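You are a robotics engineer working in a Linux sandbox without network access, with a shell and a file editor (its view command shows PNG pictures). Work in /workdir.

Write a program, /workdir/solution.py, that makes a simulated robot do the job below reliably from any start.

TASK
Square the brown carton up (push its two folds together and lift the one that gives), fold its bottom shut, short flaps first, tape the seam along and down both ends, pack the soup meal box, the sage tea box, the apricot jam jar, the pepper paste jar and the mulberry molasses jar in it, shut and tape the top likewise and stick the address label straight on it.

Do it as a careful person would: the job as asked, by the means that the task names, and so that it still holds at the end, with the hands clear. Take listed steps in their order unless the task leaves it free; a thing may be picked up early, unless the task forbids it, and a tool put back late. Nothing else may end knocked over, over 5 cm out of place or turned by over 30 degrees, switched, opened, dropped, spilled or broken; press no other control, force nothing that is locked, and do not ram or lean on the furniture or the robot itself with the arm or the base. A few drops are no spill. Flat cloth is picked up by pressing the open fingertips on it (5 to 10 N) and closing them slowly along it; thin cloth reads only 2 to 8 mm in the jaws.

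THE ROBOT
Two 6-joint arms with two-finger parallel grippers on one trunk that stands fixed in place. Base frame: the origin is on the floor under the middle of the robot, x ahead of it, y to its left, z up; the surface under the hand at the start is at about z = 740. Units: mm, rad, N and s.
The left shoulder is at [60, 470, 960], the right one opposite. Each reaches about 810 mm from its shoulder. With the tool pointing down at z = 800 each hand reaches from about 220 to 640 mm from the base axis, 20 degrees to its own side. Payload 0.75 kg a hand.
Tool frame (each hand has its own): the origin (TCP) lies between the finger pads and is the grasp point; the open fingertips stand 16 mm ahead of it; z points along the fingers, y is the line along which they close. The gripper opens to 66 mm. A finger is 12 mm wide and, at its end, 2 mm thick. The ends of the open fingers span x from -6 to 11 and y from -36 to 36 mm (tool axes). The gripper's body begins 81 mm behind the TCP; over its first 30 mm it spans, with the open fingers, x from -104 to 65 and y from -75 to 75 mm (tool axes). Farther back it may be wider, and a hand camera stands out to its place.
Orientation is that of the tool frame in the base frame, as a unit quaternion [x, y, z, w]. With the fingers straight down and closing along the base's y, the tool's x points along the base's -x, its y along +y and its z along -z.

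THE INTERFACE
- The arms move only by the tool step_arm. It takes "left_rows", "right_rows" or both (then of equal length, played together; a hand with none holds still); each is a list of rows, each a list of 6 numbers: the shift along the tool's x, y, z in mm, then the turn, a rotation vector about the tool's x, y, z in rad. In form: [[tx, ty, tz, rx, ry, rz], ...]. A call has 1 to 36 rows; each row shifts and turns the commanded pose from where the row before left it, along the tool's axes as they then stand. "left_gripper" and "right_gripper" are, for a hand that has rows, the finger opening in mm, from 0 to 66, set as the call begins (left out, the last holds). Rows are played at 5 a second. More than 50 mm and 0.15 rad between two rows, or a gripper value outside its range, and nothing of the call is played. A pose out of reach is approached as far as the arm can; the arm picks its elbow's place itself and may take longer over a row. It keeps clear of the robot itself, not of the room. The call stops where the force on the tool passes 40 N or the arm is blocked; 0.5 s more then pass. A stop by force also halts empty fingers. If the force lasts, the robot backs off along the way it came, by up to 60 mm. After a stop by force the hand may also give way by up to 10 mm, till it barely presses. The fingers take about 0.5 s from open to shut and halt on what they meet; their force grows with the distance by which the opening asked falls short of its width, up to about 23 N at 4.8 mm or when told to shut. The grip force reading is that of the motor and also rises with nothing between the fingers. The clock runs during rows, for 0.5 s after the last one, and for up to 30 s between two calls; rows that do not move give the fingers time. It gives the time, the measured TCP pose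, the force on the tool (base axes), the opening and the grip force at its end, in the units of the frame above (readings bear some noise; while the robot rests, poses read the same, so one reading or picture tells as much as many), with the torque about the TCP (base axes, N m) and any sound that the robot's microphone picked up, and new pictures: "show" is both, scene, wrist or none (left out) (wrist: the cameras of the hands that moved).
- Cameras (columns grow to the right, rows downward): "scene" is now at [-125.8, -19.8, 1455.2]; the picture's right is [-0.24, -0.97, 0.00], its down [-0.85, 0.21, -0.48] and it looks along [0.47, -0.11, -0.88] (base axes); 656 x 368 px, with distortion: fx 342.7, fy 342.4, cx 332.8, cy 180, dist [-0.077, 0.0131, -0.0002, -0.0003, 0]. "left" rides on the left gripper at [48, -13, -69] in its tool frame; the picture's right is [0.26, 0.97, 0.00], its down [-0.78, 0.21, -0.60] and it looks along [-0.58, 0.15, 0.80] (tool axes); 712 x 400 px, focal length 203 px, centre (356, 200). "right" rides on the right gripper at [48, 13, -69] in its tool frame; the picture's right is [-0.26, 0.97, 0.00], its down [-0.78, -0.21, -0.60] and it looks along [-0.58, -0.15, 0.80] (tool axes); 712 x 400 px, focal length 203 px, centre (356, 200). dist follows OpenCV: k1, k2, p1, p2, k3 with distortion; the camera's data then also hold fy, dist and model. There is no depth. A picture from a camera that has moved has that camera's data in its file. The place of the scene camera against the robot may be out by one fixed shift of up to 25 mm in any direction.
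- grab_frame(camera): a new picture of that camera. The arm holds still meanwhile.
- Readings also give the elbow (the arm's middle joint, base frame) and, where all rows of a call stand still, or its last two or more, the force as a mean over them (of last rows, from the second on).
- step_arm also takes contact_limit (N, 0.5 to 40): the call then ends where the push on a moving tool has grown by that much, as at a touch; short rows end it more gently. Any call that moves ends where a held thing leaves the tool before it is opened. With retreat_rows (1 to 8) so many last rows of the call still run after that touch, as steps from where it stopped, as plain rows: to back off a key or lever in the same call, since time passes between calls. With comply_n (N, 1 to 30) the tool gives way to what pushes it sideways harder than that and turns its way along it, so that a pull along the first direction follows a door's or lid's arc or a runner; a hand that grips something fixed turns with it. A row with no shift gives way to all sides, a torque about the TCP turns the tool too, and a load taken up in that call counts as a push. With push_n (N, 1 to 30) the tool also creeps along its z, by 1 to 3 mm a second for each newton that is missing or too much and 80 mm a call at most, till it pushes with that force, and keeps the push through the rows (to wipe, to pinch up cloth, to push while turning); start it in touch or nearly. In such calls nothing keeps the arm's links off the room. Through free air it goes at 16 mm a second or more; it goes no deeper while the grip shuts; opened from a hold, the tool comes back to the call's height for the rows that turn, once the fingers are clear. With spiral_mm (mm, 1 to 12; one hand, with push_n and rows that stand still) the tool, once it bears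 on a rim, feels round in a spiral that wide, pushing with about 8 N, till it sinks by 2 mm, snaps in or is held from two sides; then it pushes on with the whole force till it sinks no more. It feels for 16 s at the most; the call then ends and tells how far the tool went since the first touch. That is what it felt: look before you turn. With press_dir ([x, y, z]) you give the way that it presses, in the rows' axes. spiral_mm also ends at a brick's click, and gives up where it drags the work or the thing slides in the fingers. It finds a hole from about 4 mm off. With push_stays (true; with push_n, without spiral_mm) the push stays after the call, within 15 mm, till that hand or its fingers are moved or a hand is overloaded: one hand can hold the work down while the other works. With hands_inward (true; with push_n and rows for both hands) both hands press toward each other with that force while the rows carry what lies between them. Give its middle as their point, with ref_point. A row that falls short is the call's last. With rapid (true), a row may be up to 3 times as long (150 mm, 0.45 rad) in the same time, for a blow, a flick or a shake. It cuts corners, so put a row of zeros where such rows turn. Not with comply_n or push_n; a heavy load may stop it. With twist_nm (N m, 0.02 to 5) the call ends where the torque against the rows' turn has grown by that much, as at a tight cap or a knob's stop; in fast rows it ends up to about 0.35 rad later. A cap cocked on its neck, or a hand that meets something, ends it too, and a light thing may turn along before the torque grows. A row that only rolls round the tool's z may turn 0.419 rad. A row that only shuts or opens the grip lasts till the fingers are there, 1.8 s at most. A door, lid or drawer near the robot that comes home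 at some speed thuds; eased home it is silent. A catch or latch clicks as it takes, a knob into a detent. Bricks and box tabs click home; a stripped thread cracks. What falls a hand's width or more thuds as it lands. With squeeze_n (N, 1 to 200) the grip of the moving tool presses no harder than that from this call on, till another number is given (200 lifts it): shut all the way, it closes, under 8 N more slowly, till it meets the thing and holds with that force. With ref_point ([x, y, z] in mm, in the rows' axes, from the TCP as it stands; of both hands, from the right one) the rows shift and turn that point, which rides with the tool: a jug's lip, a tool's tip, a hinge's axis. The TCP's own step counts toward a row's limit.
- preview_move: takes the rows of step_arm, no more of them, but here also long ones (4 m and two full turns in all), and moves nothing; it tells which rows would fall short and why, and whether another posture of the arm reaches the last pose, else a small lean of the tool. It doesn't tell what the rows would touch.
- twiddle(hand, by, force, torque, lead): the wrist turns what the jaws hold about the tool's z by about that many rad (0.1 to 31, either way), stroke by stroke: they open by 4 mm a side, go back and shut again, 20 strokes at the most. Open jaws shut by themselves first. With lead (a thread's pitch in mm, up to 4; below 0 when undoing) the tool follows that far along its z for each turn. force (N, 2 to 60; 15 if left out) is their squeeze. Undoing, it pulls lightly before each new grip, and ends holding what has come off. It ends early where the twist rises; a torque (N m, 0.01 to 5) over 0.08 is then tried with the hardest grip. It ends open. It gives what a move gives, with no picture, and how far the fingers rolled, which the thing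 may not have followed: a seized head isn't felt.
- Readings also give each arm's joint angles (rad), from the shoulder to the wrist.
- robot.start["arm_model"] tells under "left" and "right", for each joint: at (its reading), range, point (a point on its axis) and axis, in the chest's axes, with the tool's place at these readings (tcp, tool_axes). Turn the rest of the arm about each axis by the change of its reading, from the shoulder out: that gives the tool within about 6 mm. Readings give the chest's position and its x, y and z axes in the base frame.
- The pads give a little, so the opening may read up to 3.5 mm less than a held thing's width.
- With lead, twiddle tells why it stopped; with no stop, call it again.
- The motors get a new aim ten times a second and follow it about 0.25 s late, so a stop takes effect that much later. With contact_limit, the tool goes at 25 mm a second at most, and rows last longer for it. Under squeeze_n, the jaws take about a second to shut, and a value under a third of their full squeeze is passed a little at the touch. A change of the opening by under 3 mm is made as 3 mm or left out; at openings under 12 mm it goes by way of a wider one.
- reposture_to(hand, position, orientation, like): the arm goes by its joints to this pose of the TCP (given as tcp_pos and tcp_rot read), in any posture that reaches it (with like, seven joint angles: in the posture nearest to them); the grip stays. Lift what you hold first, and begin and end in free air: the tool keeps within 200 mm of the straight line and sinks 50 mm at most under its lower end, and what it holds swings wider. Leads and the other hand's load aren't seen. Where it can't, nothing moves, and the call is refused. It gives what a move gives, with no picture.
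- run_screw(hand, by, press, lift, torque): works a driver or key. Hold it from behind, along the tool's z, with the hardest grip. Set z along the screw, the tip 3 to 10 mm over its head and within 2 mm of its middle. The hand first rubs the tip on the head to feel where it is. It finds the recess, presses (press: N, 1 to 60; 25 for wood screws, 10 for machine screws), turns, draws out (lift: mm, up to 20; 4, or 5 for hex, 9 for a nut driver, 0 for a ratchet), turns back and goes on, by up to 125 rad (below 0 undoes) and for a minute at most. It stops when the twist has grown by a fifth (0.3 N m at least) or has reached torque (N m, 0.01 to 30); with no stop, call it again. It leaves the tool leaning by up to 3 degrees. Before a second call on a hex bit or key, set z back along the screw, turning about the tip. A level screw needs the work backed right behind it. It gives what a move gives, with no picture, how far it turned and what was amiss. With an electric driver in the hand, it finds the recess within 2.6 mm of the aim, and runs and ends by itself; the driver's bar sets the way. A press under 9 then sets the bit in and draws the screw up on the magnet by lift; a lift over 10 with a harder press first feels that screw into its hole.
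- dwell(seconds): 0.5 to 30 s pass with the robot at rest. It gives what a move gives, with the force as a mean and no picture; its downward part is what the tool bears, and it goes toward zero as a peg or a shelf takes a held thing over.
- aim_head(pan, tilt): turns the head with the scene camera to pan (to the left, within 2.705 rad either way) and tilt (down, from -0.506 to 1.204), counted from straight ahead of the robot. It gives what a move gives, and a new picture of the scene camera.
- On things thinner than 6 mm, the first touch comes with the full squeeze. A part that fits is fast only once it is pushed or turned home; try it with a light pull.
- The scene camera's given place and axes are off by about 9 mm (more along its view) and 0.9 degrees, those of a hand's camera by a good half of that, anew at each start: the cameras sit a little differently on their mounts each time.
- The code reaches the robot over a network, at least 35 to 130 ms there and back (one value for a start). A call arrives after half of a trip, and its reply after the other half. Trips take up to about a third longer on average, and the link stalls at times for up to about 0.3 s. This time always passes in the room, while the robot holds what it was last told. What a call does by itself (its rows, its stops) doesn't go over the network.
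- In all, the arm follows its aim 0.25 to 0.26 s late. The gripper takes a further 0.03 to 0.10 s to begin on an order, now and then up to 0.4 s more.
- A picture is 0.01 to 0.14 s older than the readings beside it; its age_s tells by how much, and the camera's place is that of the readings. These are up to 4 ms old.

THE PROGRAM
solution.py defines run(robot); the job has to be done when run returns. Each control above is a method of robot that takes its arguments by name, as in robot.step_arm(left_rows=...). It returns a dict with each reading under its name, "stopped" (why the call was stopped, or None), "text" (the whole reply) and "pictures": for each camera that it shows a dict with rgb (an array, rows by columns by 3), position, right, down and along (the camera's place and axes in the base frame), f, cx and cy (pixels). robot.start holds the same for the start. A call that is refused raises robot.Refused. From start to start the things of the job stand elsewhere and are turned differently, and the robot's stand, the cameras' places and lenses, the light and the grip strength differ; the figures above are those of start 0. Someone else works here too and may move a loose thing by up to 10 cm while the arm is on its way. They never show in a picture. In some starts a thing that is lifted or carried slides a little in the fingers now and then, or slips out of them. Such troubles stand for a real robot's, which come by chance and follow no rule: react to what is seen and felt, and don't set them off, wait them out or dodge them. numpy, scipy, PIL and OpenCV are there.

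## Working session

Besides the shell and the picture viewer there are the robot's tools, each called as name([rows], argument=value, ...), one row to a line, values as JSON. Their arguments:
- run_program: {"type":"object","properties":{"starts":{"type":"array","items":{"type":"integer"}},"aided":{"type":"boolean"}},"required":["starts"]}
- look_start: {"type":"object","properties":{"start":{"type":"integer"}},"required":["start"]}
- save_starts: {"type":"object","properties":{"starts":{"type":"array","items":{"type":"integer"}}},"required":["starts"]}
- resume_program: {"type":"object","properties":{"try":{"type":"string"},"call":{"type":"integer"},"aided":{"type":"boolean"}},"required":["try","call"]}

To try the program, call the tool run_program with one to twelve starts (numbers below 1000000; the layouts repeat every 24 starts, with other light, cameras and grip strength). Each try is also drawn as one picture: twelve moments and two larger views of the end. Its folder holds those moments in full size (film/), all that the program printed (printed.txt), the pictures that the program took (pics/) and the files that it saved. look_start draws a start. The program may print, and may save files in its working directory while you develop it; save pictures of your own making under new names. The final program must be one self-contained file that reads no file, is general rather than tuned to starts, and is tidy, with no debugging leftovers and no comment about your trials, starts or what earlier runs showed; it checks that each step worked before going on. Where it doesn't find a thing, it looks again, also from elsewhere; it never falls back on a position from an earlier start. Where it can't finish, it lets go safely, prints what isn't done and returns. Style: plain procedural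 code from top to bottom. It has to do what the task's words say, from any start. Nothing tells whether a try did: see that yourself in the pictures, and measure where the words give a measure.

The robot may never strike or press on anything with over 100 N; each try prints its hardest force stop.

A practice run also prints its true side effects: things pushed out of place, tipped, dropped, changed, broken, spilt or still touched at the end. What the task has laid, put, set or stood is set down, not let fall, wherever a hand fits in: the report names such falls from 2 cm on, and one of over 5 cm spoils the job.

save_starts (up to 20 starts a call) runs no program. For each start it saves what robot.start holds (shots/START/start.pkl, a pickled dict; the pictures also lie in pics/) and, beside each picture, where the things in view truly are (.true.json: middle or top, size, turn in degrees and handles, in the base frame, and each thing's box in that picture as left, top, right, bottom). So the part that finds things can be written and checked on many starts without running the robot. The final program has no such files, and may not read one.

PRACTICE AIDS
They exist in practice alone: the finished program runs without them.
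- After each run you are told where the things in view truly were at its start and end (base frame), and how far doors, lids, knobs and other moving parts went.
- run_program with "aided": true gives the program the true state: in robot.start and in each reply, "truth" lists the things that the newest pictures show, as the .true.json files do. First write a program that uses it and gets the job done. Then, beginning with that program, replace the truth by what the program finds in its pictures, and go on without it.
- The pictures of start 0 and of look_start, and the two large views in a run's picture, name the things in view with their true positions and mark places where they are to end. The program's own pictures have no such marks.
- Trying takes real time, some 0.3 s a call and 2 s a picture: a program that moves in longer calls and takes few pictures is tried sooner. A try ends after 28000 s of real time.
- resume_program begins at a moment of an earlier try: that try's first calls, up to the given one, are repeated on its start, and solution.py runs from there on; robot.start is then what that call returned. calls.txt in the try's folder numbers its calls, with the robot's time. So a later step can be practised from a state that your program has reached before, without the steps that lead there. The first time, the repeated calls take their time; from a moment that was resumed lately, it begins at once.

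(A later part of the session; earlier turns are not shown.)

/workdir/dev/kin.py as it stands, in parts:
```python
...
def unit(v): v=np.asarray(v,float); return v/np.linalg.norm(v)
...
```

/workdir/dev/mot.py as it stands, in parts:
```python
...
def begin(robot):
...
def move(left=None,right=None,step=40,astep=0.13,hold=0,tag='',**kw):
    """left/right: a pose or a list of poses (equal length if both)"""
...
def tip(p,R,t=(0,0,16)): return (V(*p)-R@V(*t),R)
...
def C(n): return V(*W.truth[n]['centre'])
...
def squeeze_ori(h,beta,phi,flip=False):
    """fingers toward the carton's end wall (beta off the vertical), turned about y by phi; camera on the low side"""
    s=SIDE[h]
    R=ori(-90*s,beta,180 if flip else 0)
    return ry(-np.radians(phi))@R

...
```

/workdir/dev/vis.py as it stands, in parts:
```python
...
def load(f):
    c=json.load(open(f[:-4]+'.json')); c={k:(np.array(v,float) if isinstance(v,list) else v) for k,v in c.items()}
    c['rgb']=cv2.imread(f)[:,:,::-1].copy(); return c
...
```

```bash
cd /workdir; ls; ls runs | tail -30; cat dev/kin.py; cat dev/mot.py
```

```text
dev
m
mont.py
pics
runs
shots
solution.py
start0
tmp
002_start1
003_start0
004_start0
005_start0
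006_start0
007_start0
008_start0
009_start0
010_start0
011_start0
012_start0
013_start0
014_start0
015_start0
016_start0
017_start0
018_start0
019_start0
020_start0
021_start0
022_start0
023_start0
024_start0
025_start0
import numpy as np
from scipy.spatial.transform import Rotation as Rot
np.set_printoptions(precision=1, suppress=True, linewidth=200)
SIDE={'left':1,'right':-1}
UPPER,FORE,HAND,CRANK=305.9,300.0,199.7,0.1974
LIM=np.array([[-3.054,3.054],[-1.815,1.2217],[0.035,3.106],[-3.054,3.054],[-1.832,2.199],[-3.054,3.054]])
def V(*a): return np.array(a,float)
def unit(v): v=np.asarray(v,float); return v/np.linalg.norm(v)
def rx(a): c,s=np.cos(a),np.sin(a); return np.array([[1,0,0],[0,c,-s],[0,s,c]])
def ry(a): c,s=np.cos(a),np.sin(a); return np.array([[c,0,s],[0,1,0],[-s,0,c]])
def rz(a): c,s=np.cos(a),np.sin(a); return np.array([[c,-s,0],[s,c,0],[0,0,1]])
def shoulder(h): return V(60,470*SIDE[h],960)
def fk(h,q,full=False):
    s=-SIDE[h]
    A=rz(s*q[0]); e=shoulder(h)+A@ry(q[1]+CRANK)@V(0,0,UPPER)
    B=A@ry(q[1]+q[2]); w=e+B@V(0,0,FORE)
    R=B@rz(s*q[3])@ry(q[4])@rz(s*q[5])
    p=w+R[:,2]*HAND
    return (p,R,e,w) if full else (p,R)
def ik(h,p,R,near=None):
    s=-SIDE[h]
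    w=p-R[:,2]*HAND-shoulder(h); d=np.linalg.norm(w)
    if d>UPPER+FORE-1 or d<60: return None
    az=np.arctan2(w[1],w[0])
    up=np.arctan2(np.hypot(w[0],w[1]),w[2])-np.arccos((UPPER**2+d*d-FORE**2)/(2*UPPER*d))
    bend=np.pi-np.arccos((UPPER**2+FORE**2-d*d)/(2*UPPER*FORE))
    q2=up-CRANK; q3=bend+CRANK
    M=(rz(az)@ry(q2+q3)).T@R
    b=np.arccos(np.clip(M[2,2],-1,1)); a=np.arctan2(M[1,2],M[0,2]); c=np.arctan2(M[2,1],-M[2,0])
    wrap=lambda x:(x+np.pi)%(2*np.pi)-np.pi
    sols=[V(s*az,q2,q3,s*a,b,s*c),V(s*az,q2,q3,s*wrap(a+np.pi),-b,s*wrap(c+np.pi))]
    if near is None: return sols[0]
    return min(sols,key=lambda q:np.abs(q-near).sum())
def margin(q):
    return -1 if q is None else min((q-LIM[:,0]).min(),(LIM[:,1]-q).min())
def aim(z,x):
    z=unit(z); x=unit(x-np.dot(x,z)*z); return np.column_stack([x,np.cross(z,x),z])
DOWN=np.array([[-1,0,0],[0,1,0],[0,0,-1.]])
def ori(yaw=0,pitch=0,roll=0):
    """yaw about vertical; pitch: fingers lean out along yaw; roll about the tool z"""
    return rz(np.radians(yaw))@ry(-np.radians(pitch))@DOWN@rz(np.radians(roll))
from kin import *
import cv2, re, pickle, glob, os, json
class W:
    nogun=True; robot=None; last=None; n=0; cmd={}; verbose=True; truth={}; memo={}
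def meas(h,r=None):
    r=r or W.last
    return V(*r[h+'_tcp_pos']), Rot.from_quat(r[h+'_tcp_rot']).as_matrix()
def joints(h): return np.delete(np.array(W.last[h+'_joint angles']),2)
def force(h): return V(*W.last[h+'_ft_force'])
def note(r):
    W.n+=1
    if 'time_s' in r: W.last=r
    for t in r.get('truth') or []: W.truth[t['name']]=t
    for c,p in (r.get('pictures') or {}).items():
        os.makedirs('im',exist_ok=True)
        cv2.imwrite(f'im/{W.n:03d}{c[0]}.png',p['rgb'][:,:,::-1])
        d={k:(v.tolist() if hasattr(v,'tolist') else v) for k,v in p.items() if k!='rgb'}
        json.dump(d,open(f'im/{W.n:03d}{c[0]}.json','w'))
        json.dump(dict(truth=r.get('truth'),read={k:v for k,v in W.last.items() if k not in('pictures','truth','text','arm_model')}),open(f'im/{W.n:03d}.true','w'))
    return r
def save():
    os.makedirs('st',exist_ok=True)
    pickle.dump(dict(n=W.n,cmd=W.cmd,truth=W.truth,memo=W.memo,t=W.last['time_s']),open(f'st/{W.n:04d}.pkl','wb'))
def begin(robot):
    W.robot=robot; W.last=robot.start; W.n=-1; note(robot.start)
    W.cmd={h:meas(h) for h in SIDE}
    if robot.start['time_s']>0:
        best=None
        for f in sorted(glob.glob('/workdir/runs/*/st/*.pkl'),reverse=True):
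            s=pickle.load(open(f,'rb'))
            if abs(s['t']-robot.start['time_s'])<0.051 and all(np.linalg.norm(s['cmd'][h][0]-meas(h)[0])<60 for h in SIDE): best=s; print('resumed from',f); break
        if best: W.n=best['n']; W.cmd=best['cmd']; W.truth=best['truth']; W.memo=best['memo']; note(robot.start); W.n-=1
def between(a,b,t):
    return a[0]+(b[0]-a[0])*t, a[1]@Rot.from_rotvec(Rot.from_matrix(a[1].T@b[1]).as_rotvec()*t).as_matrix()
def gap(a,b): return np.linalg.norm(a[0]-b[0]), np.linalg.norm(Rot.from_matrix(a[1].T@b[1]).as_rotvec())
def row(a,b): return [float(x) for x in np.r_[a[1].T@(b[0]-a[0]),Rot.from_matrix(a[1].T@b[1]).as_rotvec()]]
def tsum(r=None):
    out=[]
    for t in (r or W.last).get('truth') or []:
        n=t['name'].replace('brown carton','C')
        if 'moves' in t: out.append(n[2:].replace('bottom flap','B').replace('top flap','T').replace(' ','')+'=%d'%t['now'])
        elif n=='C': out.append('C%s y%d t%d'%([int(x) for x in t['centre']],t['yaw'],t['tilt']))
        elif 'gun' in n: out.append('gun%s y%d t%d'%([int(x) for x in t['centre']],t['yaw'],t['tilt']))
    return ' '.join(sorted(o for o in out if not o.endswith('=0') and not (o.startswith('gun') and W.nogun)))
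def move(left=None,right=None,step=40,astep=0.13,hold=0,tag='',**kw):
    """left/right: a pose or a list of poses (equal length if both)"""
    ways={h:([w] if isinstance(w,tuple) else list(w)) for h,w in (('left',left),('right',right)) if w is not None}
    path={h:[W.cmd[h]] for h in ways}
    for k in range(max(len(w) for w in ways.values())):
        ends={h:(V(*w[min(k,len(w)-1)][0]),w[min(k,len(w)-1)][1]) for h,w in ways.items()}
        n=int(max(1,*[np.ceil(max(g[0]/step,g[1]/astep)-1e-6) for g in [gap(path[h][-1],ends[h]) for h in ways]]))
        for h in ways:
            a=path[h][-1]; path[h]+=[between(a,ends[h],(i+1)/n) for i in range(n)]
    for h in ways:
        path[h]+=[path[h][-1]]*hold
        q=joints(h); worst=9
        for P in path[h]:
            q2=ik(h,*P,near=q); worst=min(worst,margin(q2)); q=q if q2 is None else q2
        if worst<0.02: print('   !! reach',h,round(worst,2))
    N=len(next(iter(path.values())))-1
    show=kw.pop('show',None)
    for i in range(0,N,36):
        j=min(N,i+36)
        a={h+'_rows':[row(path[h][k],path[h][k+1]) for k in range(i,j)] for h in ways}
        if show and j==N: a['show']=show
        r=note(W.robot.step_arm(**a,**kw))
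        for h in ways: W.cmd[h]=path[h][j]
        odd=[l for l in r['text'].split('\n') if l.split(':')[0].split('_')[0] not in ('left','right','time','chest position','chest axes','head pan, tilt') and 'joints allow' not in l]
        if W.verbose:
            s=''
            for h in ways:
                p,R=meas(h); s+=' %s %s e%s %s F%s w%.0f'%(h[0],p.round().astype(int),(p-W.cmd[h][0]).round().astype(int),np.degrees(Rot.from_matrix(R@W.cmd[h][1].T).as_rotvec()).round().astype(int),force(h).round().astype(int),r[h+'_gripper_width'])
            print('#%d %s%s'%(W.n,tag,s),*[o.replace('the force on the tool changed by as much as was asked; the commanded pose now lies on the row','').replace("'s line, as far along as the tool got",'touch') for o in odd],tsum() if r['pictures'] else '')
        if r['stopped'] and "on the row's line" in r['text']:
            k=i+int(re.search(r'in row (\d+)',r['text']).group(1))
            for h in ways:
                a,b=path[h][k-1],path[h][k]; d=b[0]-a[0]
                t=(meas(h)[0]-a[0]).dot(d)/d.dot(d) if d.dot(d)>1e-6 else 1
                W.cmd[h]=(a[0]+d*t,between(a,b,np.clip(t,0,1))[1])
        elif r['stopped'] or 'push_n' in kw or 'comply_n' in kw:
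            for h in ways: W.cmd[h]=meas(h)
        save()
        if r['stopped']: break
    return r
def one(h,way,**kw):
    if 'grip' in kw: kw[h+'_gripper']=kw.pop('grip')
    return move(**{h:way},**kw)
def shift(h,d,**kw): return one(h,(W.cmd[h][0]+V(*d),W.cmd[h][1]),**kw)
def grip(h,w,hold=3,**kw): return one(h,W.cmd[h],grip=w,hold=hold,**kw)
def snap(c='scene'):
    r=note(W.robot.grab_frame(camera=c)); save(); print('#%d snap %s'%(W.n,c),tsum(r)); return r['pictures'][c]
def head(pan,tilt):
    r=note(W.robot.aim_head(pan=pan,tilt=tilt)); save(); print('#%d head'%W.n,tsum(r)); return r['pictures']['scene']
def wait(s):
    r=note(W.robot.dwell(seconds=s)); save(); return r
def repose(h,P,like=None):
    a={} if like is None else dict(like=[float(x) for x in np.insert(like,2,0)])
    r=note(W.robot.reposture_to(hand=h,position=[float(x) for x in P[0]],orientation=[float(x) for x in Rot.from_matrix(P[1]).as_quat()],**a))
    W.cmd[h]=(V(*P[0]),P[1]); save(); print('#%d repose'%W.n,h,meas(h)[0]-P[0],r['stopped'],joints(h).round(2).tolist()); return r
def campose(h,eye,target,up=(0,0,1)):
    """tool pose which puts the hand camera at eye, looking at target, picture upside down"""
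    s=-SIDE[h]
    along=unit(V(-0.58,-0.15*s,0.80)); right=unit(V(-0.26*s,0.97,0)); right=unit(right-along*right.dot(along)); C=np.column_stack([right,np.cross(along,right),along])
    a=unit(V(*target)-V(*eye)); d=unit(V(*up)-a*a.dot(up)); Wd=np.column_stack([np.cross(d,a),d,a])
    R=Wd@C.T
    return V(*eye)-R@V(48,13*s,-69),R
def tip(p,R,t=(0,0,16)): return (V(*p)-R@V(*t),R)
def gun_truth():
    """gun frame at the roller's centre, in the tool, from the truth"""
    t=W.truth['red tape gun']; p,R=meas('right')
    hc=R.T@(V(*t['handles'][0])-p); d=unit(R.T@(V(*t['centre'])-V(*t['handles'][0])))
    y=V(0,1,0); z=unit(np.cross(d,y)); n=np.cross(z,d); a=np.arctan2(17,90.7)
    x=d*np.cos(a)-n*np.sin(a); G=np.column_stack([x,np.cross(z,x),z])
    return hc+G@V(232,-33.5,0),G
def gunpose(roller,lean,yaw=0):
    o,G=W.memo['gun']
    Gw=rz(np.radians(yaw))@rx(np.radians(lean))@np.column_stack([V(0,0,-1),V(0,1,0),V(1,0,0)])
    R=Gw@G.T
    return V(*roller)-R@o,R
def roller():
    p,R=meas('right'); return p+R@W.memo['gun'][0]
def T(n): return W.truth[n]
def C(n): return V(*W.truth[n]['centre'])
def settle(h,P,tol=1.5,n=3,**kw):
    """go to P and work off the arm's lag"""
    one(h,P,**kw)
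    for i in range(n):
        e=P[0]-meas(h)[0]
        if np.abs(e).max()<tol: break
        one(h,(W.cmd[h][0]+e,P[1]))
def reachori(h,p,yaw,least=0):
    """the most upright tool at p with closing axis across yaw, leaning away from the shoulder"""
    out=unit((p-shoulder(h))*V(1,1,0))
    for lean in range(least,70,2):
        R=Rot.from_rotvec(np.cross(V(0,0,-1),out)*np.radians(lean)).as_matrix()@ori(yaw)
        if np.linalg.norm(p-R[:,2]*HAND-shoulder(h))<585: return R
def squeeze_ori(h,beta,phi,flip=False):
    """fingers toward the carton's end wall (beta off the vertical), turned about y by phi; camera on the low side"""
    s=SIDE[h]
    R=ori(-90*s,beta,180 if flip else 0)
    return ry(-np.radians(phi))@R

def cframe():
    t=T('brown carton'); return V(*t['centre']),rz(np.radians(t['yaw']+90))
def turned(P,o,R): return o+R@(P[0]-o),R@P[1]
def touch(h,d,limit=6,step=2.5):
    """go along d till the tool meets something; it should come from a move in the same direction"""
    r=shift(h,d,step=step,contact_limit=limit)
    return bool(r['stopped'])
```

```bash
cd /workdir; cat dev/job.py; cat dev/vis.py; cat solution.py; cat m
```

```text
from mot import *
def shiftgood(n,to,z,fix=(0,0),yaw=None):
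    c=C(n); p=V(c[0],c[1],z)
    if yaw is None: yaw=-60 if 'jar' in n else (T(n)['yaw']+90+150)%180-150
    R=reachori('left',p+V(0,0,60),yaw)
    one('left',[(p+V(0,0,110),R),(p+V(0,0,60),R)],grip=66)
    e=meas('left')[0]-W.cmd['left'][0]
    shift('left',[-e[0]+fix[0],-e[1]+fix[1],-25],step=10,show='wrist')
    shift('left',[0,0,-35],step=12,show='wrist')
    grip('left',0,hold=4)
    shift('left',[0,0,90],step=25)
    q=V(*to,z+2)
    one('left',[(q+V(0,0,90),R),(q+V(0,0,20),R)])
    one('left',(q-V(0,0,3),R),step=8)
    grip('left',66)
    shift('left',[0,0,100])
def drag(to):
    c,Z=cframe(); R=ori(90,0); p=c+Z@V(0,-60,0); d=V(*to,c[2])-c
    one('right',[tip([*p[:2],900],R),tip([*p[:2],766],R)],grip=66)
    touch('right',V(0,0,-35)); shift('right',[0,0,-4])
    shift('right',d,step=12)
    shift('right',[0,0,100],show='scene')
def theta():
    for t in W.last['truth']:
        if t['name'] in('brown carton left wall','brown carton right wall'): return t['now']
    for t in W.last['truth']:
        if t['name']=='brown carton back wall': return 180-t['now']
def square(slide=60):
    c,Z=cframe(); c[2]=740
    RL=Z@ori(-90,37,-90); RR=Z@ori(90,36)
    L=c+Z@V(-14,110,0); Rr=c+Z@V(-6,-260,0)
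    move(left=tip(L+V(0,25,90),RL),right=tip(Rr+V(0,-25,90),RR),left_gripper=0,right_gripper=46)
    move(left=tip(L+V(0,14,18),RL),right=tip(Rr+V(0,-22,18),RR),step=15)
    touch('left',V(0,0,-35)),touch('right',V(0,0,-35))
    move(left=(W.cmd['left'][0]+Z@V(-6,-22,-3),RL),right=(W.cmd['right'][0]+Z@V(0,26,0),RR),step=5)
    z0=meas('right')[0][2]
    shift('right',[0,0,26],step=6)
    shift('right',Z@V(0,20,0),step=4,show='scene')
    p=meas('right')[0]; p0=V(W.cmd['right'][0][0],p[1]-3,z0); od=W.cmd['right'][0][1]-p[1]; l0=W.cmd['left'][0]
    def at(a,o=0,dz=0,s=0):
        t=np.radians(a); return p0+Z@V(0,150*(1-np.cos(t))+o-s*slide,150*np.sin(t)-5+dz),RR
    one('right',[at(20,od*0.7),at(35,od*0.4)],step=8,show='scene')
    move(right=[at(50,6,0,.2),at(65,3,0,.5),at(75,2,0,.8),at(83,2,-2,1)],left=[(l0+Z@V(4,-s*slide,2),RL) for s in(.2,.5,.8,1)],step=8,show='both')
    shift('left',Z@V(0,25,8),step=8); shift('left',Z@V(-20,110,110),show='scene')
    one('right',at(90,3,-2,1),step=5,show='both')
    top=V(W.cmd['right'][0][0],*meas('right')[0][1:])
    def over(a,dz=0):
        t=np.radians(a); return top+Z@V(0,-150*np.cos(t)+3,150*(np.sin(t)-1)+dz),RR
    one('right',[over(100,-4),over(110,-4),over(117,-4)],step=5,show='both')
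    wait(10)
    one('right',[over(105,3),over(90,6)],step=5,show='scene')
    shift('right',Z@V(0,-50,30),show='scene')
    wait(3); snap()
import numpy as np, cv2, json
from kin import *
def load(f):
    c=json.load(open(f[:-4]+'.json')); c={k:(np.array(v,float) if isinstance(v,list) else v) for k,v in c.items()}
    c['rgb']=cv2.imread(f)[:,:,::-1].copy(); return c
def axes(c): return np.column_stack([c['right'],c['down'],c['along']])
def proj(c,P):
    Q=(np.asarray(P,float)-c['position'])@axes(c); x=Q[...,0]/Q[...,2]; y=Q[...,1]/Q[...,2]
    if 'dist' in c:
        k1,k2,p1,p2,k3=c['dist'][:5]; r=x*x+y*y; g=1+r*(k1+r*(k2+r*k3))
        x,y=x*g+2*p1*x*y+p2*(r+2*x*x), y*g+p1*(r+2*y*y)+2*p2*x*y
    return np.stack([c['f']*x+c['cx'],c.get('fy',c['f'])*y+c['cy']],-1)
def ray(c,uv):
    uv=np.asarray(uv,float); x0=(uv[...,0]-c['cx'])/c['f']; y0=(uv[...,1]-c['cy'])/c.get('fy',c['f']); x,y=x0,y0
    if 'dist' in c:
        k1,k2,p1,p2,k3=c['dist'][:5]
        for _ in range(12):
            r=x*x+y*y; g=1+r*(k1+r*(k2+r*k3))
            x,y=(x0-2*p1*x*y-p2*(r+2*x*x))/g,(y0-p1*(r+2*y*y)-2*p2*x*y)/g
    return np.stack([x,y,np.ones_like(x)],-1)@axes(c).T
def onz(c,uv,z):
    d=ray(c,uv); return c['position']+d*((z-c['position'][2])/d[...,2])[...,None]
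def rect(c,o,ex,ey,xr,yr,res=0.5,grid=20):
    X,Y=np.meshgrid(np.arange(xr[0],xr[1],res),np.arange(yr[1],yr[0],-res))
    uv=proj(c,V(*o)+X[...,None]*V(*ex)+Y[...,None]*V(*ey)).astype(np.float32)
    im=cv2.remap(c['rgb'],uv[...,0]-0.5,uv[...,1]-0.5,cv2.INTER_CUBIC)[:,:,::-1].copy()
    if grid:
        for x in range(int(np.ceil(xr[0]/grid))*grid,int(xr[1]),grid):
            for y in range(int(np.ceil(yr[0]/grid))*grid,int(yr[1]),grid):
                cv2.circle(im,(int((x-xr[0])/res),int((yr[1]-y)/res)),1,(255,255,0),-1)
            if x%(2*grid)==0: cv2.putText(im,str(x),(int((x-xr[0])/res)-8,12),0,0.35,(255,255,0),1)
        for y in range(int(np.ceil(yr[0]/grid))*grid,int(yr[1]),grid): cv2.putText(im,str(y),(0,int((yr[1]-y)/res)+4),0,0.35,(255,255,0),1)
    return im
import sys; sys.path.insert(0,'/workdir/dev')
from job import *
def run(robot):
    begin(robot)
    shiftgood('soup meal box',(400,330),760,(0,0),44); W.verbose=False
    shiftgood('mulberry molasses jar',(290,310),785)
    one('left',(V(330,150,950),ori(-70,20)))
    head(-0.2,0.98)
    drag((347,-192))
    W.verbose=True
    square()
#!/bin/bash
# m run cols scale names...
r=$(ls -d /workdir/runs/$1*|head -1); c=$2; s=$3; shift 3; f=""
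for n in "$@"; do f="$f $(ls $r/im/$n.png)"; done
rm -f /workdir/tmp/m.png; python3 /workdir/mont.py /workdir/tmp/m.png $c $s $f
```

View /workdir/start0/pics/000_scene.png

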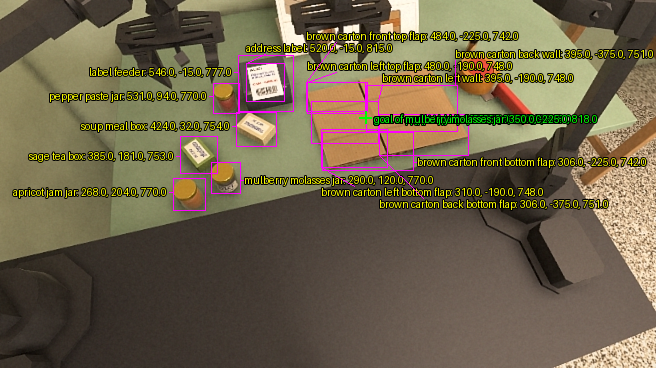

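```bash
cd /workdir; ls runs/025_start0/im | head -30; ./m 025 2 1 002l 003l; head -40 runs/025_start0/printed.txt; cat shots/0/pics/*scene*.true.json | python3 -c "
import json,sys
d=json.load(sys.stdin)
for t in d['things']: print(t)
print({k:v for k,v in d.items() if k!='things'})"
```

```text
000.true
000l.json
000l.png
000r.json
000r.png
000s.json
000s.png
002.true
002l.json
002l.png
003.true
003l.json
003l.png
011.true
011l.json
011l.png
012.true
012l.json
012l.png
020.true
020s.json
020s.png
025.true
025s.json
025s.png
032.true
032s.json
032s.png
033.true
033s.json
#1  l [424  28 829] e[ 0 -4  9] [-1  0 -1] F[ 1 -2  3] w66 
#2  l [425  30 804] e[ 1 -6  9] [-1  0  0] F[ 0 -1  4] w66 backwall=178 leftwall=2
#3  l [417  18 786] e[ -6 -18  26] [-2 -1 -2] F[-4 -1 19] w64 backwall=178 leftwall=2
#4  l [420  20 784] e[ -4 -16  24] [-2 -1 -1] F[-7  4 17] w0 
#5  l [420  38 832] e[ -4   2 -18] [1 1 0] F[-1  0 -3] w0 
#6  l [403 324 788] e[ 3 -6  6] [-1 -1  0] F[ 1 -1  2] w0 
#7  l [404 323 765] e[ 4 -7  6] [-1 -1  0] F[ 0 -1  3] w0 
#8  l [403 323 763] e[ 3 -7  4] [-1 -1  0] F[ 2 -1  2] w66 
#9  l [395 331 852] e[-5  1 -7] [0 1 0] F[-1  0 -4] w66 
#20 head C[395, -225, 742] y-90 t0 backwall=178 leftwall=2
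#26  l [341 -45 845] e[0 5 3] [1 0 0] F[-4  7  1] w0 r [ 348 -481  842] e[-1  8 -1] [ 1 -1  0] F[-5  2  1] w46 
#27  l [342 -58 772] e[1 4 1] [1 0 1] F[-5  6  3] w0 r [ 352 -478  770] e[ 3  8 -1] [ 1 -1 -1] F[-2 -1  2] w46 
#28  l [343 -59 757] e[ 2  2 21] [0 0 1] F[-3  3  3] w0 stopped in row 9 (left hand): touch 
#29  r [ 352 -478  760] e[ 2  9 24] [ 2 -1 -1] F[-1 -1  1] w46 stopped in row 7 (right hand): touch 
#30  l [348 -72 757] e[13 12  3] [1 0 1] F[-6 15  8] w0 r [ 356 -466  760] e[ 7 -6  1] [ 1 -2 -2] F[  3 -11   1] w46 
#31  r [ 355 -465  784] e[ 6 -5 -2] [ 0 -2 -2] F[  4 -10  -4] w46 
#32  r [ 358 -460  786] e[  9 -20   0] [-1 -3 -3] F[  2 -22  -1] w46 C[358, -194, 742] y-92 t0 backwall=169 leftwall=10
#33  r [ 356 -437  841] e[ 7 -9  0] [ 0 -2 -2] F[  3 -10   0] w46 C[359, -193, 742] y-92 t0 backwall=145 leftwall=34
#34  l [ 370 -122  757] e[31 21  1] [1 0 2] F[-7 24 10] w0 r [ 352 -390  906] e[ 3 -1  3] [ 1 -1 -2] F[-1 -4  4] w46 C[368, -249, 743] y-95 t1 backwall=97 leftwall=82 rightwall=82
#35  l [ 349 -112  757] e[10  6 -7] [1 0 1] F[  7 -10  -2] w0 
#36  l [316  -7 870] e[-3  2 -4] [1 0 0] F[ 3 -7 -2] w0 C[354, -154, 742] y-89 t0 backwall=152 leftwall=27 rightwall=27
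#37  r [ 352 -369  905] e[3 2 2] [ 1 -1  0] F[ 3 -1  1] w46 C[354, -154, 742] y-89 t0 backwall=152 leftwall=27 rightwall=27
#38  r [ 350 -296  888] e[2 2 3] [ 1 -1  0] F[-4 -2  0] w46 C[354, -154, 742] y-89 t0 backwall=152 frontB=1 leftwall=27
#40  r [ 347 -359  907] e[-2  7 -4] [ 1  0 -1] F[ 0  1 -3] w46 C[354, -154, 742] y-89 t0 backwall=152 frontB=1 leftwall=27
#41  r [ 347 -410  937] e[-2  6 -4] [ 1  0 -1] F[ 0  1 -3] w46 C[354, -154, 742] y-89 t0 backwall=152 frontB=1 leftwall=27
#43 snap scene C[354, -154, 742] y-89 t0 backwall=152 frontB=1 leftwall=27
{'name': 'brown carton', 'centre': [395.0, -225.0, 742.0], 'size': [220.0, 101.0, 4.0], 'yaw': -90.0, 'tilt': 0, 'foot_top_z': [740.0, 743.0]}
{'name': 'soup meal box', 'centre': [424.0, 32.0, 754.0], 'size': [52.0, 85.0, 28.0], 'yaw': -46.0, 'tilt': 0, 'foot_top_z': [740.0, 768.0], 'box': [236, 112, 276, 146]}
{'name': 'brown carton inside', 'top': [350.0, -225.0, 818.0], 'size': [208.0, 138.0], 'yaw': -90.0}
{'name': 'sage tea box', 'centre': [385.0, 181.0, 753.0], 'size': [50.0, 80.0, 26.0], 'yaw': 118.0, 'tilt': 0, 'foot_top_z': [740.0, 766.0], 'box': [180, 136, 217, 173]}
{'name': 'apricot jam jar', 'centre': [268.0, 204.0, 770.0], 'size': [52.0, 52.0, 61.0], 'yaw': 156.0, 'tilt': 0, 'foot_top_z': [740.0, 801.0], 'box': [173, 178, 205, 210]}
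{'name': 'pepper paste jar', 'centre': [531.0, 94.0, 770.0], 'size': [52.0, 52.0, 61.0], 'yaw': 77.0, 'tilt': 0, 'foot_top_z': [740.0, 801.0], 'box': [213, 83, 239, 113]}
{'name': 'mulberry molasses jar', 'centre': [290.0, 120.0, 770.0], 'size': [52.0, 52.0, 61.0], 'yaw': -90.0, 'tilt': 0, 'foot_top_z': [740.0, 801.0], 'box': [211, 162, 240, 193]}
{'name': 'address label', 'centre': [520.0, -15.0, 815.0], 'size': [76.0, 114.0, 0.0], 'yaw': -90.0, 'tilt': 0, 'foot_top_z': [814.0, 816.0], 'box': [246, 63, 284, 101]}
{'name': 'brown carton left bottom flap', 'centre': [310.0, -190.0, 748.0], 'handles': [[280.0, -214.0, 749.0]], 'moves': 'turns', 'axis': [0.0, -1.0, 0.03], 'pivot': [348.0, -190.0, 748.0], 'now': 0.0, 'shut_open': [90.0, 0.0], 'box': [321, 129, 387, 167]}
{'name': 'brown carton left wall', 'centre': [395.0, -190.0, 748.0], 'moves': 'turns', 'axis': [-1.0, 0.0, 0.0], 'pivot': [395.0, -265.0, 749.0], 'now': 2.0, 'shut_open': [90.0, 0.0], 'box': [311, 101, 378, 143]}
{'name': 'brown carton front bottom flap', 'centre': [306.0, -225.0, 742.0], 'handles': [[276.0, -189.0, 742.0]], 'moves': 'turns', 'axis': [0.0, 1.0, 0.0], 'pivot': [344.0, -225.0, 742.0], 'now': 0.0, 'shut_open': [90.0, 0.0], 'box': [322, 132, 413, 170]}
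{'name': 'brown carton left top flap', 'centre': [480.0, -190.0, 748.0], 'handles': [[510.0, -190.0, 748.0]], 'moves': 'turns', 'axis': [0.0, 1.0, -0.03], 'pivot': [442.0, -190.0, 748.0], 'now': 0.0, 'shut_open': [90.0, 0.0], 'box': [307, 82, 365, 113]}
{'name': 'brown carton front top flap', 'centre': [484.0, -225.0, 742.0], 'handles': [[514.0, -225.0, 742.0]], 'moves': 'turns', 'axis': [0.0, -1.0, 0.0], 'pivot': [446.0, -225.0, 742.0], 'now': 0.0, 'shut_open': [90.0, 0.0], 'box': [306, 82, 367, 111]}
{'name': 'label feeder', 'centre': [546.0, -15.0, 777.0], 'size': [120.0, 118.0, 75.0], 'yaw': -90.0, 'tilt': 0, 'foot_top_z': [740.0, 815.0], 'box': [238, 55, 293, 111]}
{'name': 'brown carton back bottom flap', 'centre': [306.0, -375.0, 751.0], 'handles': [[276.0, -411.0, 751.0]], 'moves': 'turns', 'axis': [0.0, -1.0, 0.0], 'pivot': [344.0, -375.0, 751.0], 'now': 0.0, 'shut_open': [90.0, 0.0], 'box': [379, 114, 468, 155]}
{'name': 'brown carton back wall', 'centre': [395.0, -375.0, 751.0], 'moves': 'turns', 'axis': [-1.0, 0.0, 0.0], 'pivot': [395.0, -485.0, 749.0], 'now': 178.0, 'shut_open': [90.0, 0.0], 'box': [366, 85, 457, 131]}
{'time_s': 0.0}
```

View /workdir/tmp/m.png

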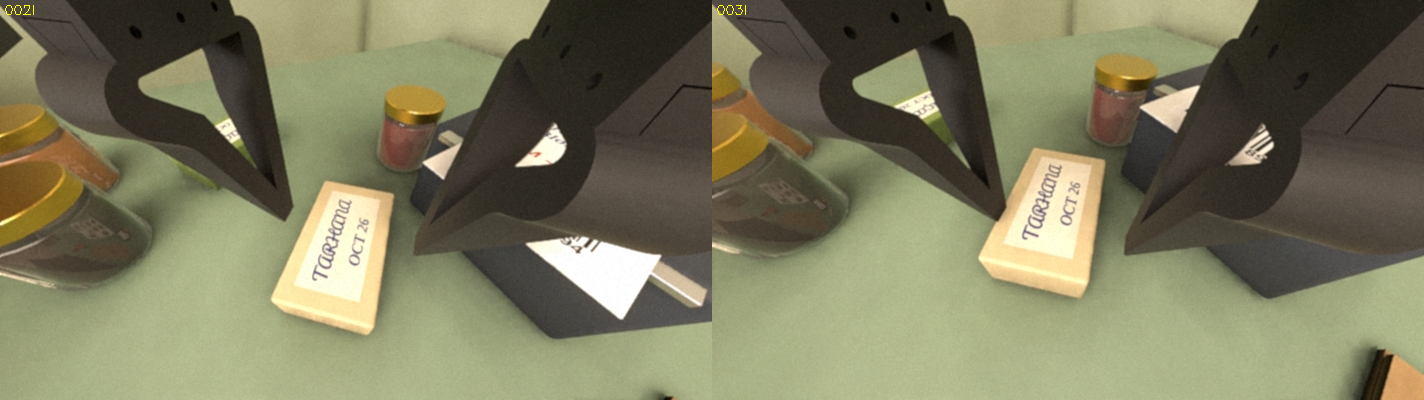

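```bash
cd /workdir; tail -22 runs/023_start0/printed.txt; tail -5 runs/023_start0/calls.txt; ls runs/023_start0/im | tail -12;  ./m 023 2 1.3 042s; python3 - <<'E'
import json
d=json.load(open('/workdir/runs/023_start0/im/042.true'))
for t in d['truth']: print(t)
E
```

```text
#5  l [426  34 831] e[ -4   2 -19] [2 1 0] F[ 1 -2 -3] w0 
#6  l [403 324 787] e[ 3 -6  5] [-1 -1  0] F[ 1 -1  2] w0 
#7  l [404 324 765] e[ 4 -6  6] [-1 -1  0] F[ 0 -2  3] w0 
#8  l [403 324 763] e[ 3 -6  4] [-1 -1  0] F[ 2 -1  2] w66 
#9  l [394 331 851] e[-6  1 -8] [0 1 0] F[-1  0 -4] w66 
#20 head C[395, -225, 742] y-90 t0 backwall=178 leftwall=2
#26  l [334 -11 845] e[0 6 2] [1 0 0] F[-4  6  1] w0 r [ 344 -443  843] e[0 8 0] [1 0 0] F[-5  2  1] w66 
#27  l [336 -24 772] e[2 4 1] [0 0 1] F[-5  6  3] w0 r [ 346 -443  771] e[2 8 0] [1 0 0] F[-3 -1  2] w66 
#28  l [336 -26 757] e[ 2  3 21] [0 0 1] F[-2  1  3] w0 stopped in row 8 (left hand): touch 
#29  r [ 345 -443  760] e[ 1  8 24] [1 0 0] F[0 1 0] w66 stopped in row 7 (right hand): touch 
#30  l [347 -37 757] e[13 13  3] [1 0 1] F[-6 17 10] w0 r [ 351 -431  760] e[ 7 -6  0] [ 1 -1 -1] F[  4 -12   0] w66 
#31  r [ 350 -430  782] e[ 6 -5 -3] [ 0 -1 -1] F[ 3 -9 -4] w66 
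#32  r [ 354 -425  785] e[ 10 -21   0] [-1 -2 -2] F[  3 -24   0] w66 C[349, -159, 742] y-93 t0 backwall=169 leftwall=10
#33  r [ 358 -404  840] e[  4 -11  -2] [ 0 -1 -2] F[ -1 -14   1] w66 C[351, -159, 742] y-92 t0 backwall=146 leftwall=33 rightwall=33
#34  r [ 360 -297  907] e[ 6 -5  5] [ 1  0 -2] F[-1 -9  8] w66 C[351, -161, 743] y-92 t1 backwall=94 leftwall=85 rightwall=85
#35  l [339 -21 757] e[ 5  4 -5] [1 0 1] F[ 5 -6 -3] w0 
#36  l [311  82 871] e[-3 -2 -1] [0 0 0] F[ 4 -5 -2] w0 C[351, -161, 742] y-92 t0 backwall=93 leftwall=86 rightwall=86
#37  r [ 356 -274  908] e[2 1 5] [ 1  0 -1] F[-3 -5  3] w66 C[348, -159, 742] y-93 t0 backwall=87 leftwall=92 rightwall=92
#38  r [ 357 -204  887] e[ 1 -3  1] [ 0  0 -1] F[-6 -6  2] w66 C[340, -188, 748] y-98 t3 backT=-5 backwall=48 leftwall=131 rightwall=131
#39  r [ 358 -264  916] e[2 6 2] [1 0 0] F[4 2 0] w66 C[339, -187, 742] y-99 t0 backwall=83 leftwall=96 rightwall=96
#40  r [ 355 -307  950] e[-2  4 -4] [1 1 0] F[-1  0 -4] w66 C[339, -187, 742] y-98 t0 backwall=105 leftwall=74 rightwall=74
#42 snap scene C[339, -187, 742] y-98 t0 backwall=106 leftwall=73 rightwall=73
38 73.7 s step_arm
39 77.5 s step_arm
40 78.6 s step_arm
41 84.2 s dwell
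42 84.2 s grab_frame
038r.png
038s.json
038s.png
039.true
039s.json
039s.png
040.true
040s.json
040s.png
042.true
042s.json
042s.png
{'name': 'brown carton', 'centre': [339.0, -187.0, 742.0], 'size': [220.0, 101.0, 4.0], 'yaw': -98.0, 'tilt': 0, 'foot_top_z': [740.0, 743.0]}
{'name': 'soup meal box', 'centre': [447.0, 15.0, 754.0], 'size': [52.0, 85.0, 28.0], 'yaw': -43.0, 'tilt': 0, 'foot_top_z': [740.0, 768.0]}
{'name': 'brown carton inside', 'top': [295.0, -181.0, 818.0], 'size': [208.0, 138.0], 'yaw': -98.0}
{'name': 'sage tea box', 'centre': [385.0, 181.0, 753.0], 'size': [50.0, 80.0, 26.0], 'yaw': 118.0, 'tilt': 0, 'foot_top_z': [740.0, 766.0]}
{'name': 'apricot jam jar', 'centre': [268.0, 204.0, 770.0], 'size': [52.0, 52.0, 61.0], 'yaw': 156.0, 'tilt': 0, 'foot_top_z': [740.0, 801.0]}
{'name': 'pepper paste jar', 'centre': [531.0, 94.0, 770.0], 'size': [52.0, 52.0, 61.0], 'yaw': 77.0, 'tilt': 0, 'foot_top_z': [740.0, 801.0]}
{'name': 'mulberry molasses jar', 'centre': [291.0, 307.0, 770.0], 'size': [52.0, 52.0, 61.0], 'yaw': -91.0, 'tilt': 0, 'foot_top_z': [740.0, 801.0]}
{'name': 'address label', 'centre': [520.0, -15.0, 815.0], 'size': [76.0, 114.0, 0.0], 'yaw': -90.0, 'tilt': 0, 'foot_top_z': [814.0, 816.0]}
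{'name': 'brown carton back wall', 'centre': [333.0, -230.0, 889.0], 'moves': 'turns', 'axis': [-0.99, 0.15, 0.0], 'pivot': [317.0, -339.0, 887.0], 'now': 106.9, 'shut_open': [90.0, 0.0]}
{'name': 'brown carton back top flap', 'centre': [421.0, -243.0, 890.0], 'handles': [[450.0, -248.0, 890.0]], 'moves': 'turns', 'axis': [0.15, 0.99, 0.0], 'pivot': [383.0, -238.0, 889.0], 'now': -0.8, 'shut_open': [90.0, 0.0]}
{'name': 'brown carton right wall', 'centre': [319.0, -319.0, 815.0], 'moves': 'turns', 'axis': [-0.99, 0.15, 0.0], 'pivot': [323.0, -296.0, 743.0], 'now': 73.1, 'shut_open': [90.0, 0.0]}
{'name': 'brown carton right top flap', 'centre': [404.0, -331.0, 815.0], 'handles': [[433.0, -335.0, 815.0]], 'moves': 'turns', 'axis': [-0.04, -0.29, 0.96], 'pivot': [366.0, -326.0, 815.0], 'now': 0.8, 'shut_open': [90.0, 0.0]}
{'name': 'brown carton back bottom flap', 'centre': [245.0, -217.0, 889.0], 'handles': [[210.0, -248.0, 889.0]], 'moves': 'turns', 'axis': [-0.15, -0.99, 0.0], 'pivot': [283.0, -223.0, 889.0], 'now': 0.0, 'shut_open': [90.0, 0.0]}
{'name': 'brown carton left bottom flap', 'centre': [268.0, -86.0, 816.0], 'handles': [[238.0, -88.0, 839.0]], 'moves': 'turns', 'axis': [-0.04, -0.29, 0.96], 'pivot': [306.0, -91.0, 816.0], 'now': 0.0, 'shut_open': [90.0, 0.0]}
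{'name': 'brown carton right bottom flap', 'centre': [235.0, -307.0, 815.0], 'handles': [[207.0, -295.0, 792.0]], 'moves': 'turns', 'axis': [0.04, 0.29, -0.96], 'pivot': [273.0, -312.0, 815.0], 'now': 0.0, 'shut_open': [90.0, 0.0]}
{'name': 'brown carton left wall', 'centre': [352.0, -98.0, 816.0], 'moves': 'turns', 'axis': [-0.99, 0.15, 0.0], 'pivot': [349.0, -121.0, 887.0], 'now': 73.1, 'shut_open': [90.0, 0.0]}
```

View /workdir/tmp/m.png

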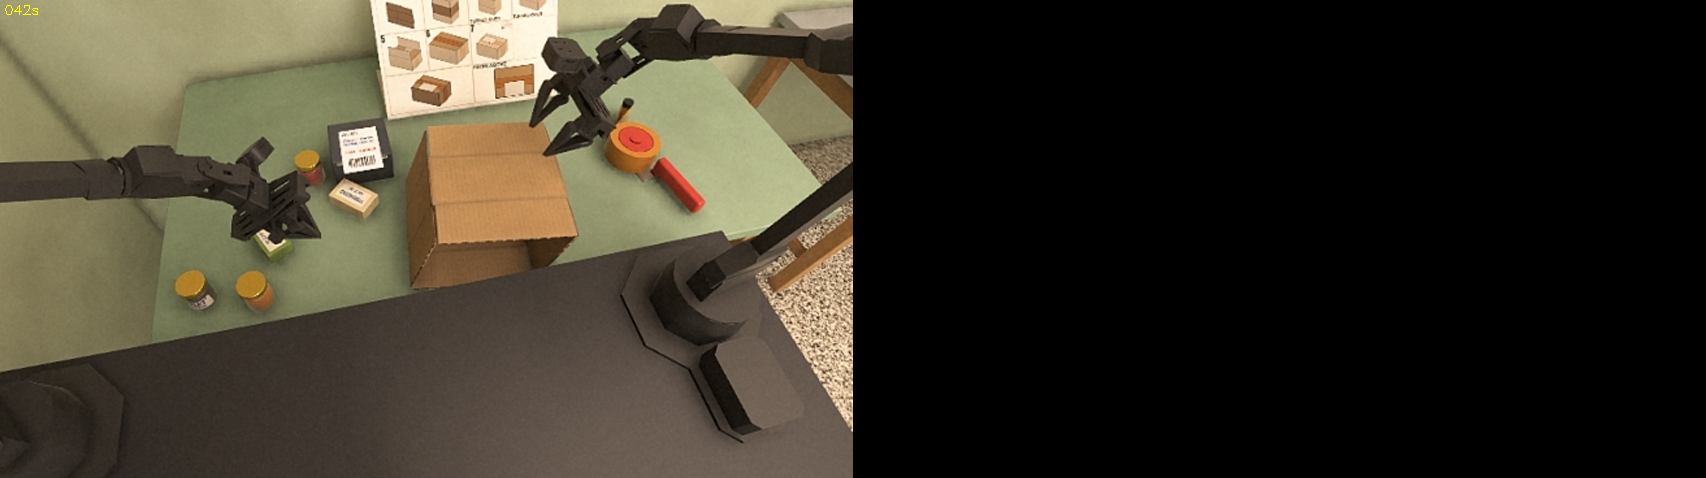

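```bash
cd /workdir; cat >> dev/job.py <<'E'
def cstate():
    """centre and frame of the carton from the truth"""
    l,r=C('brown carton left wall'),C('brown carton right wall')
    return (l+r)/2,unit(l-r)
def sq_pose(h,c,Z,beta,phi,half):
    R=Z@squeeze_ori(h,beta,phi)
    return tip(c+Z@V(0,SIDE[h]*half,0),R)
def both(c,Z,beta,phi,half): return {h:sq_pose(h,c,Z,beta,phi,half) for h in SIDE}
def bothway(lst,**kw): return move(left=[p['left'] for p in lst],right=[p['right'] for p in lst],**kw)
E
cat > solution.py <<'E'
import sys; sys.path.insert(0,'/workdir/dev')
from job import *
def run(robot):
    begin(robot)
    c,y=cstate(); Z=rz(np.radians(-8)); c[2]=817; B=60
    bothway([both(c+V(0,0,130),Z,B,45,175),both(c,Z,B,45,150)],left_gripper=66,right_gripper=66,show='both')
    bothway([both(c,Z,B,45,112)],step=8,show='scene')
    bothway([both(c,Z,B,45,98)],step=5,show='both')
    c2=V(375,-200,935); I=np.eye(3)
    bothway([both(c+V(30,0,10),I,B,45,98),both(c2,I,B,45,98)],step=15,show='scene')
    bothway([both(c2,I,B,a,98) for a in (30,15,0)],show='scene')
    bothway([both(c2,I,B,a,98) for a in (-15,-30,-45)],show='scene')
    c3=V(375,-200,862)
    bothway([both(c3,I,B,-45,98)],step=10,show='both')
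    bothway([both(c3,I,B,-45,150)],step=10,show='scene')
    bothway([both(c3+V(0,0,150),I,B,0,200)],show='scene')
E
```

```text
(no output)
```

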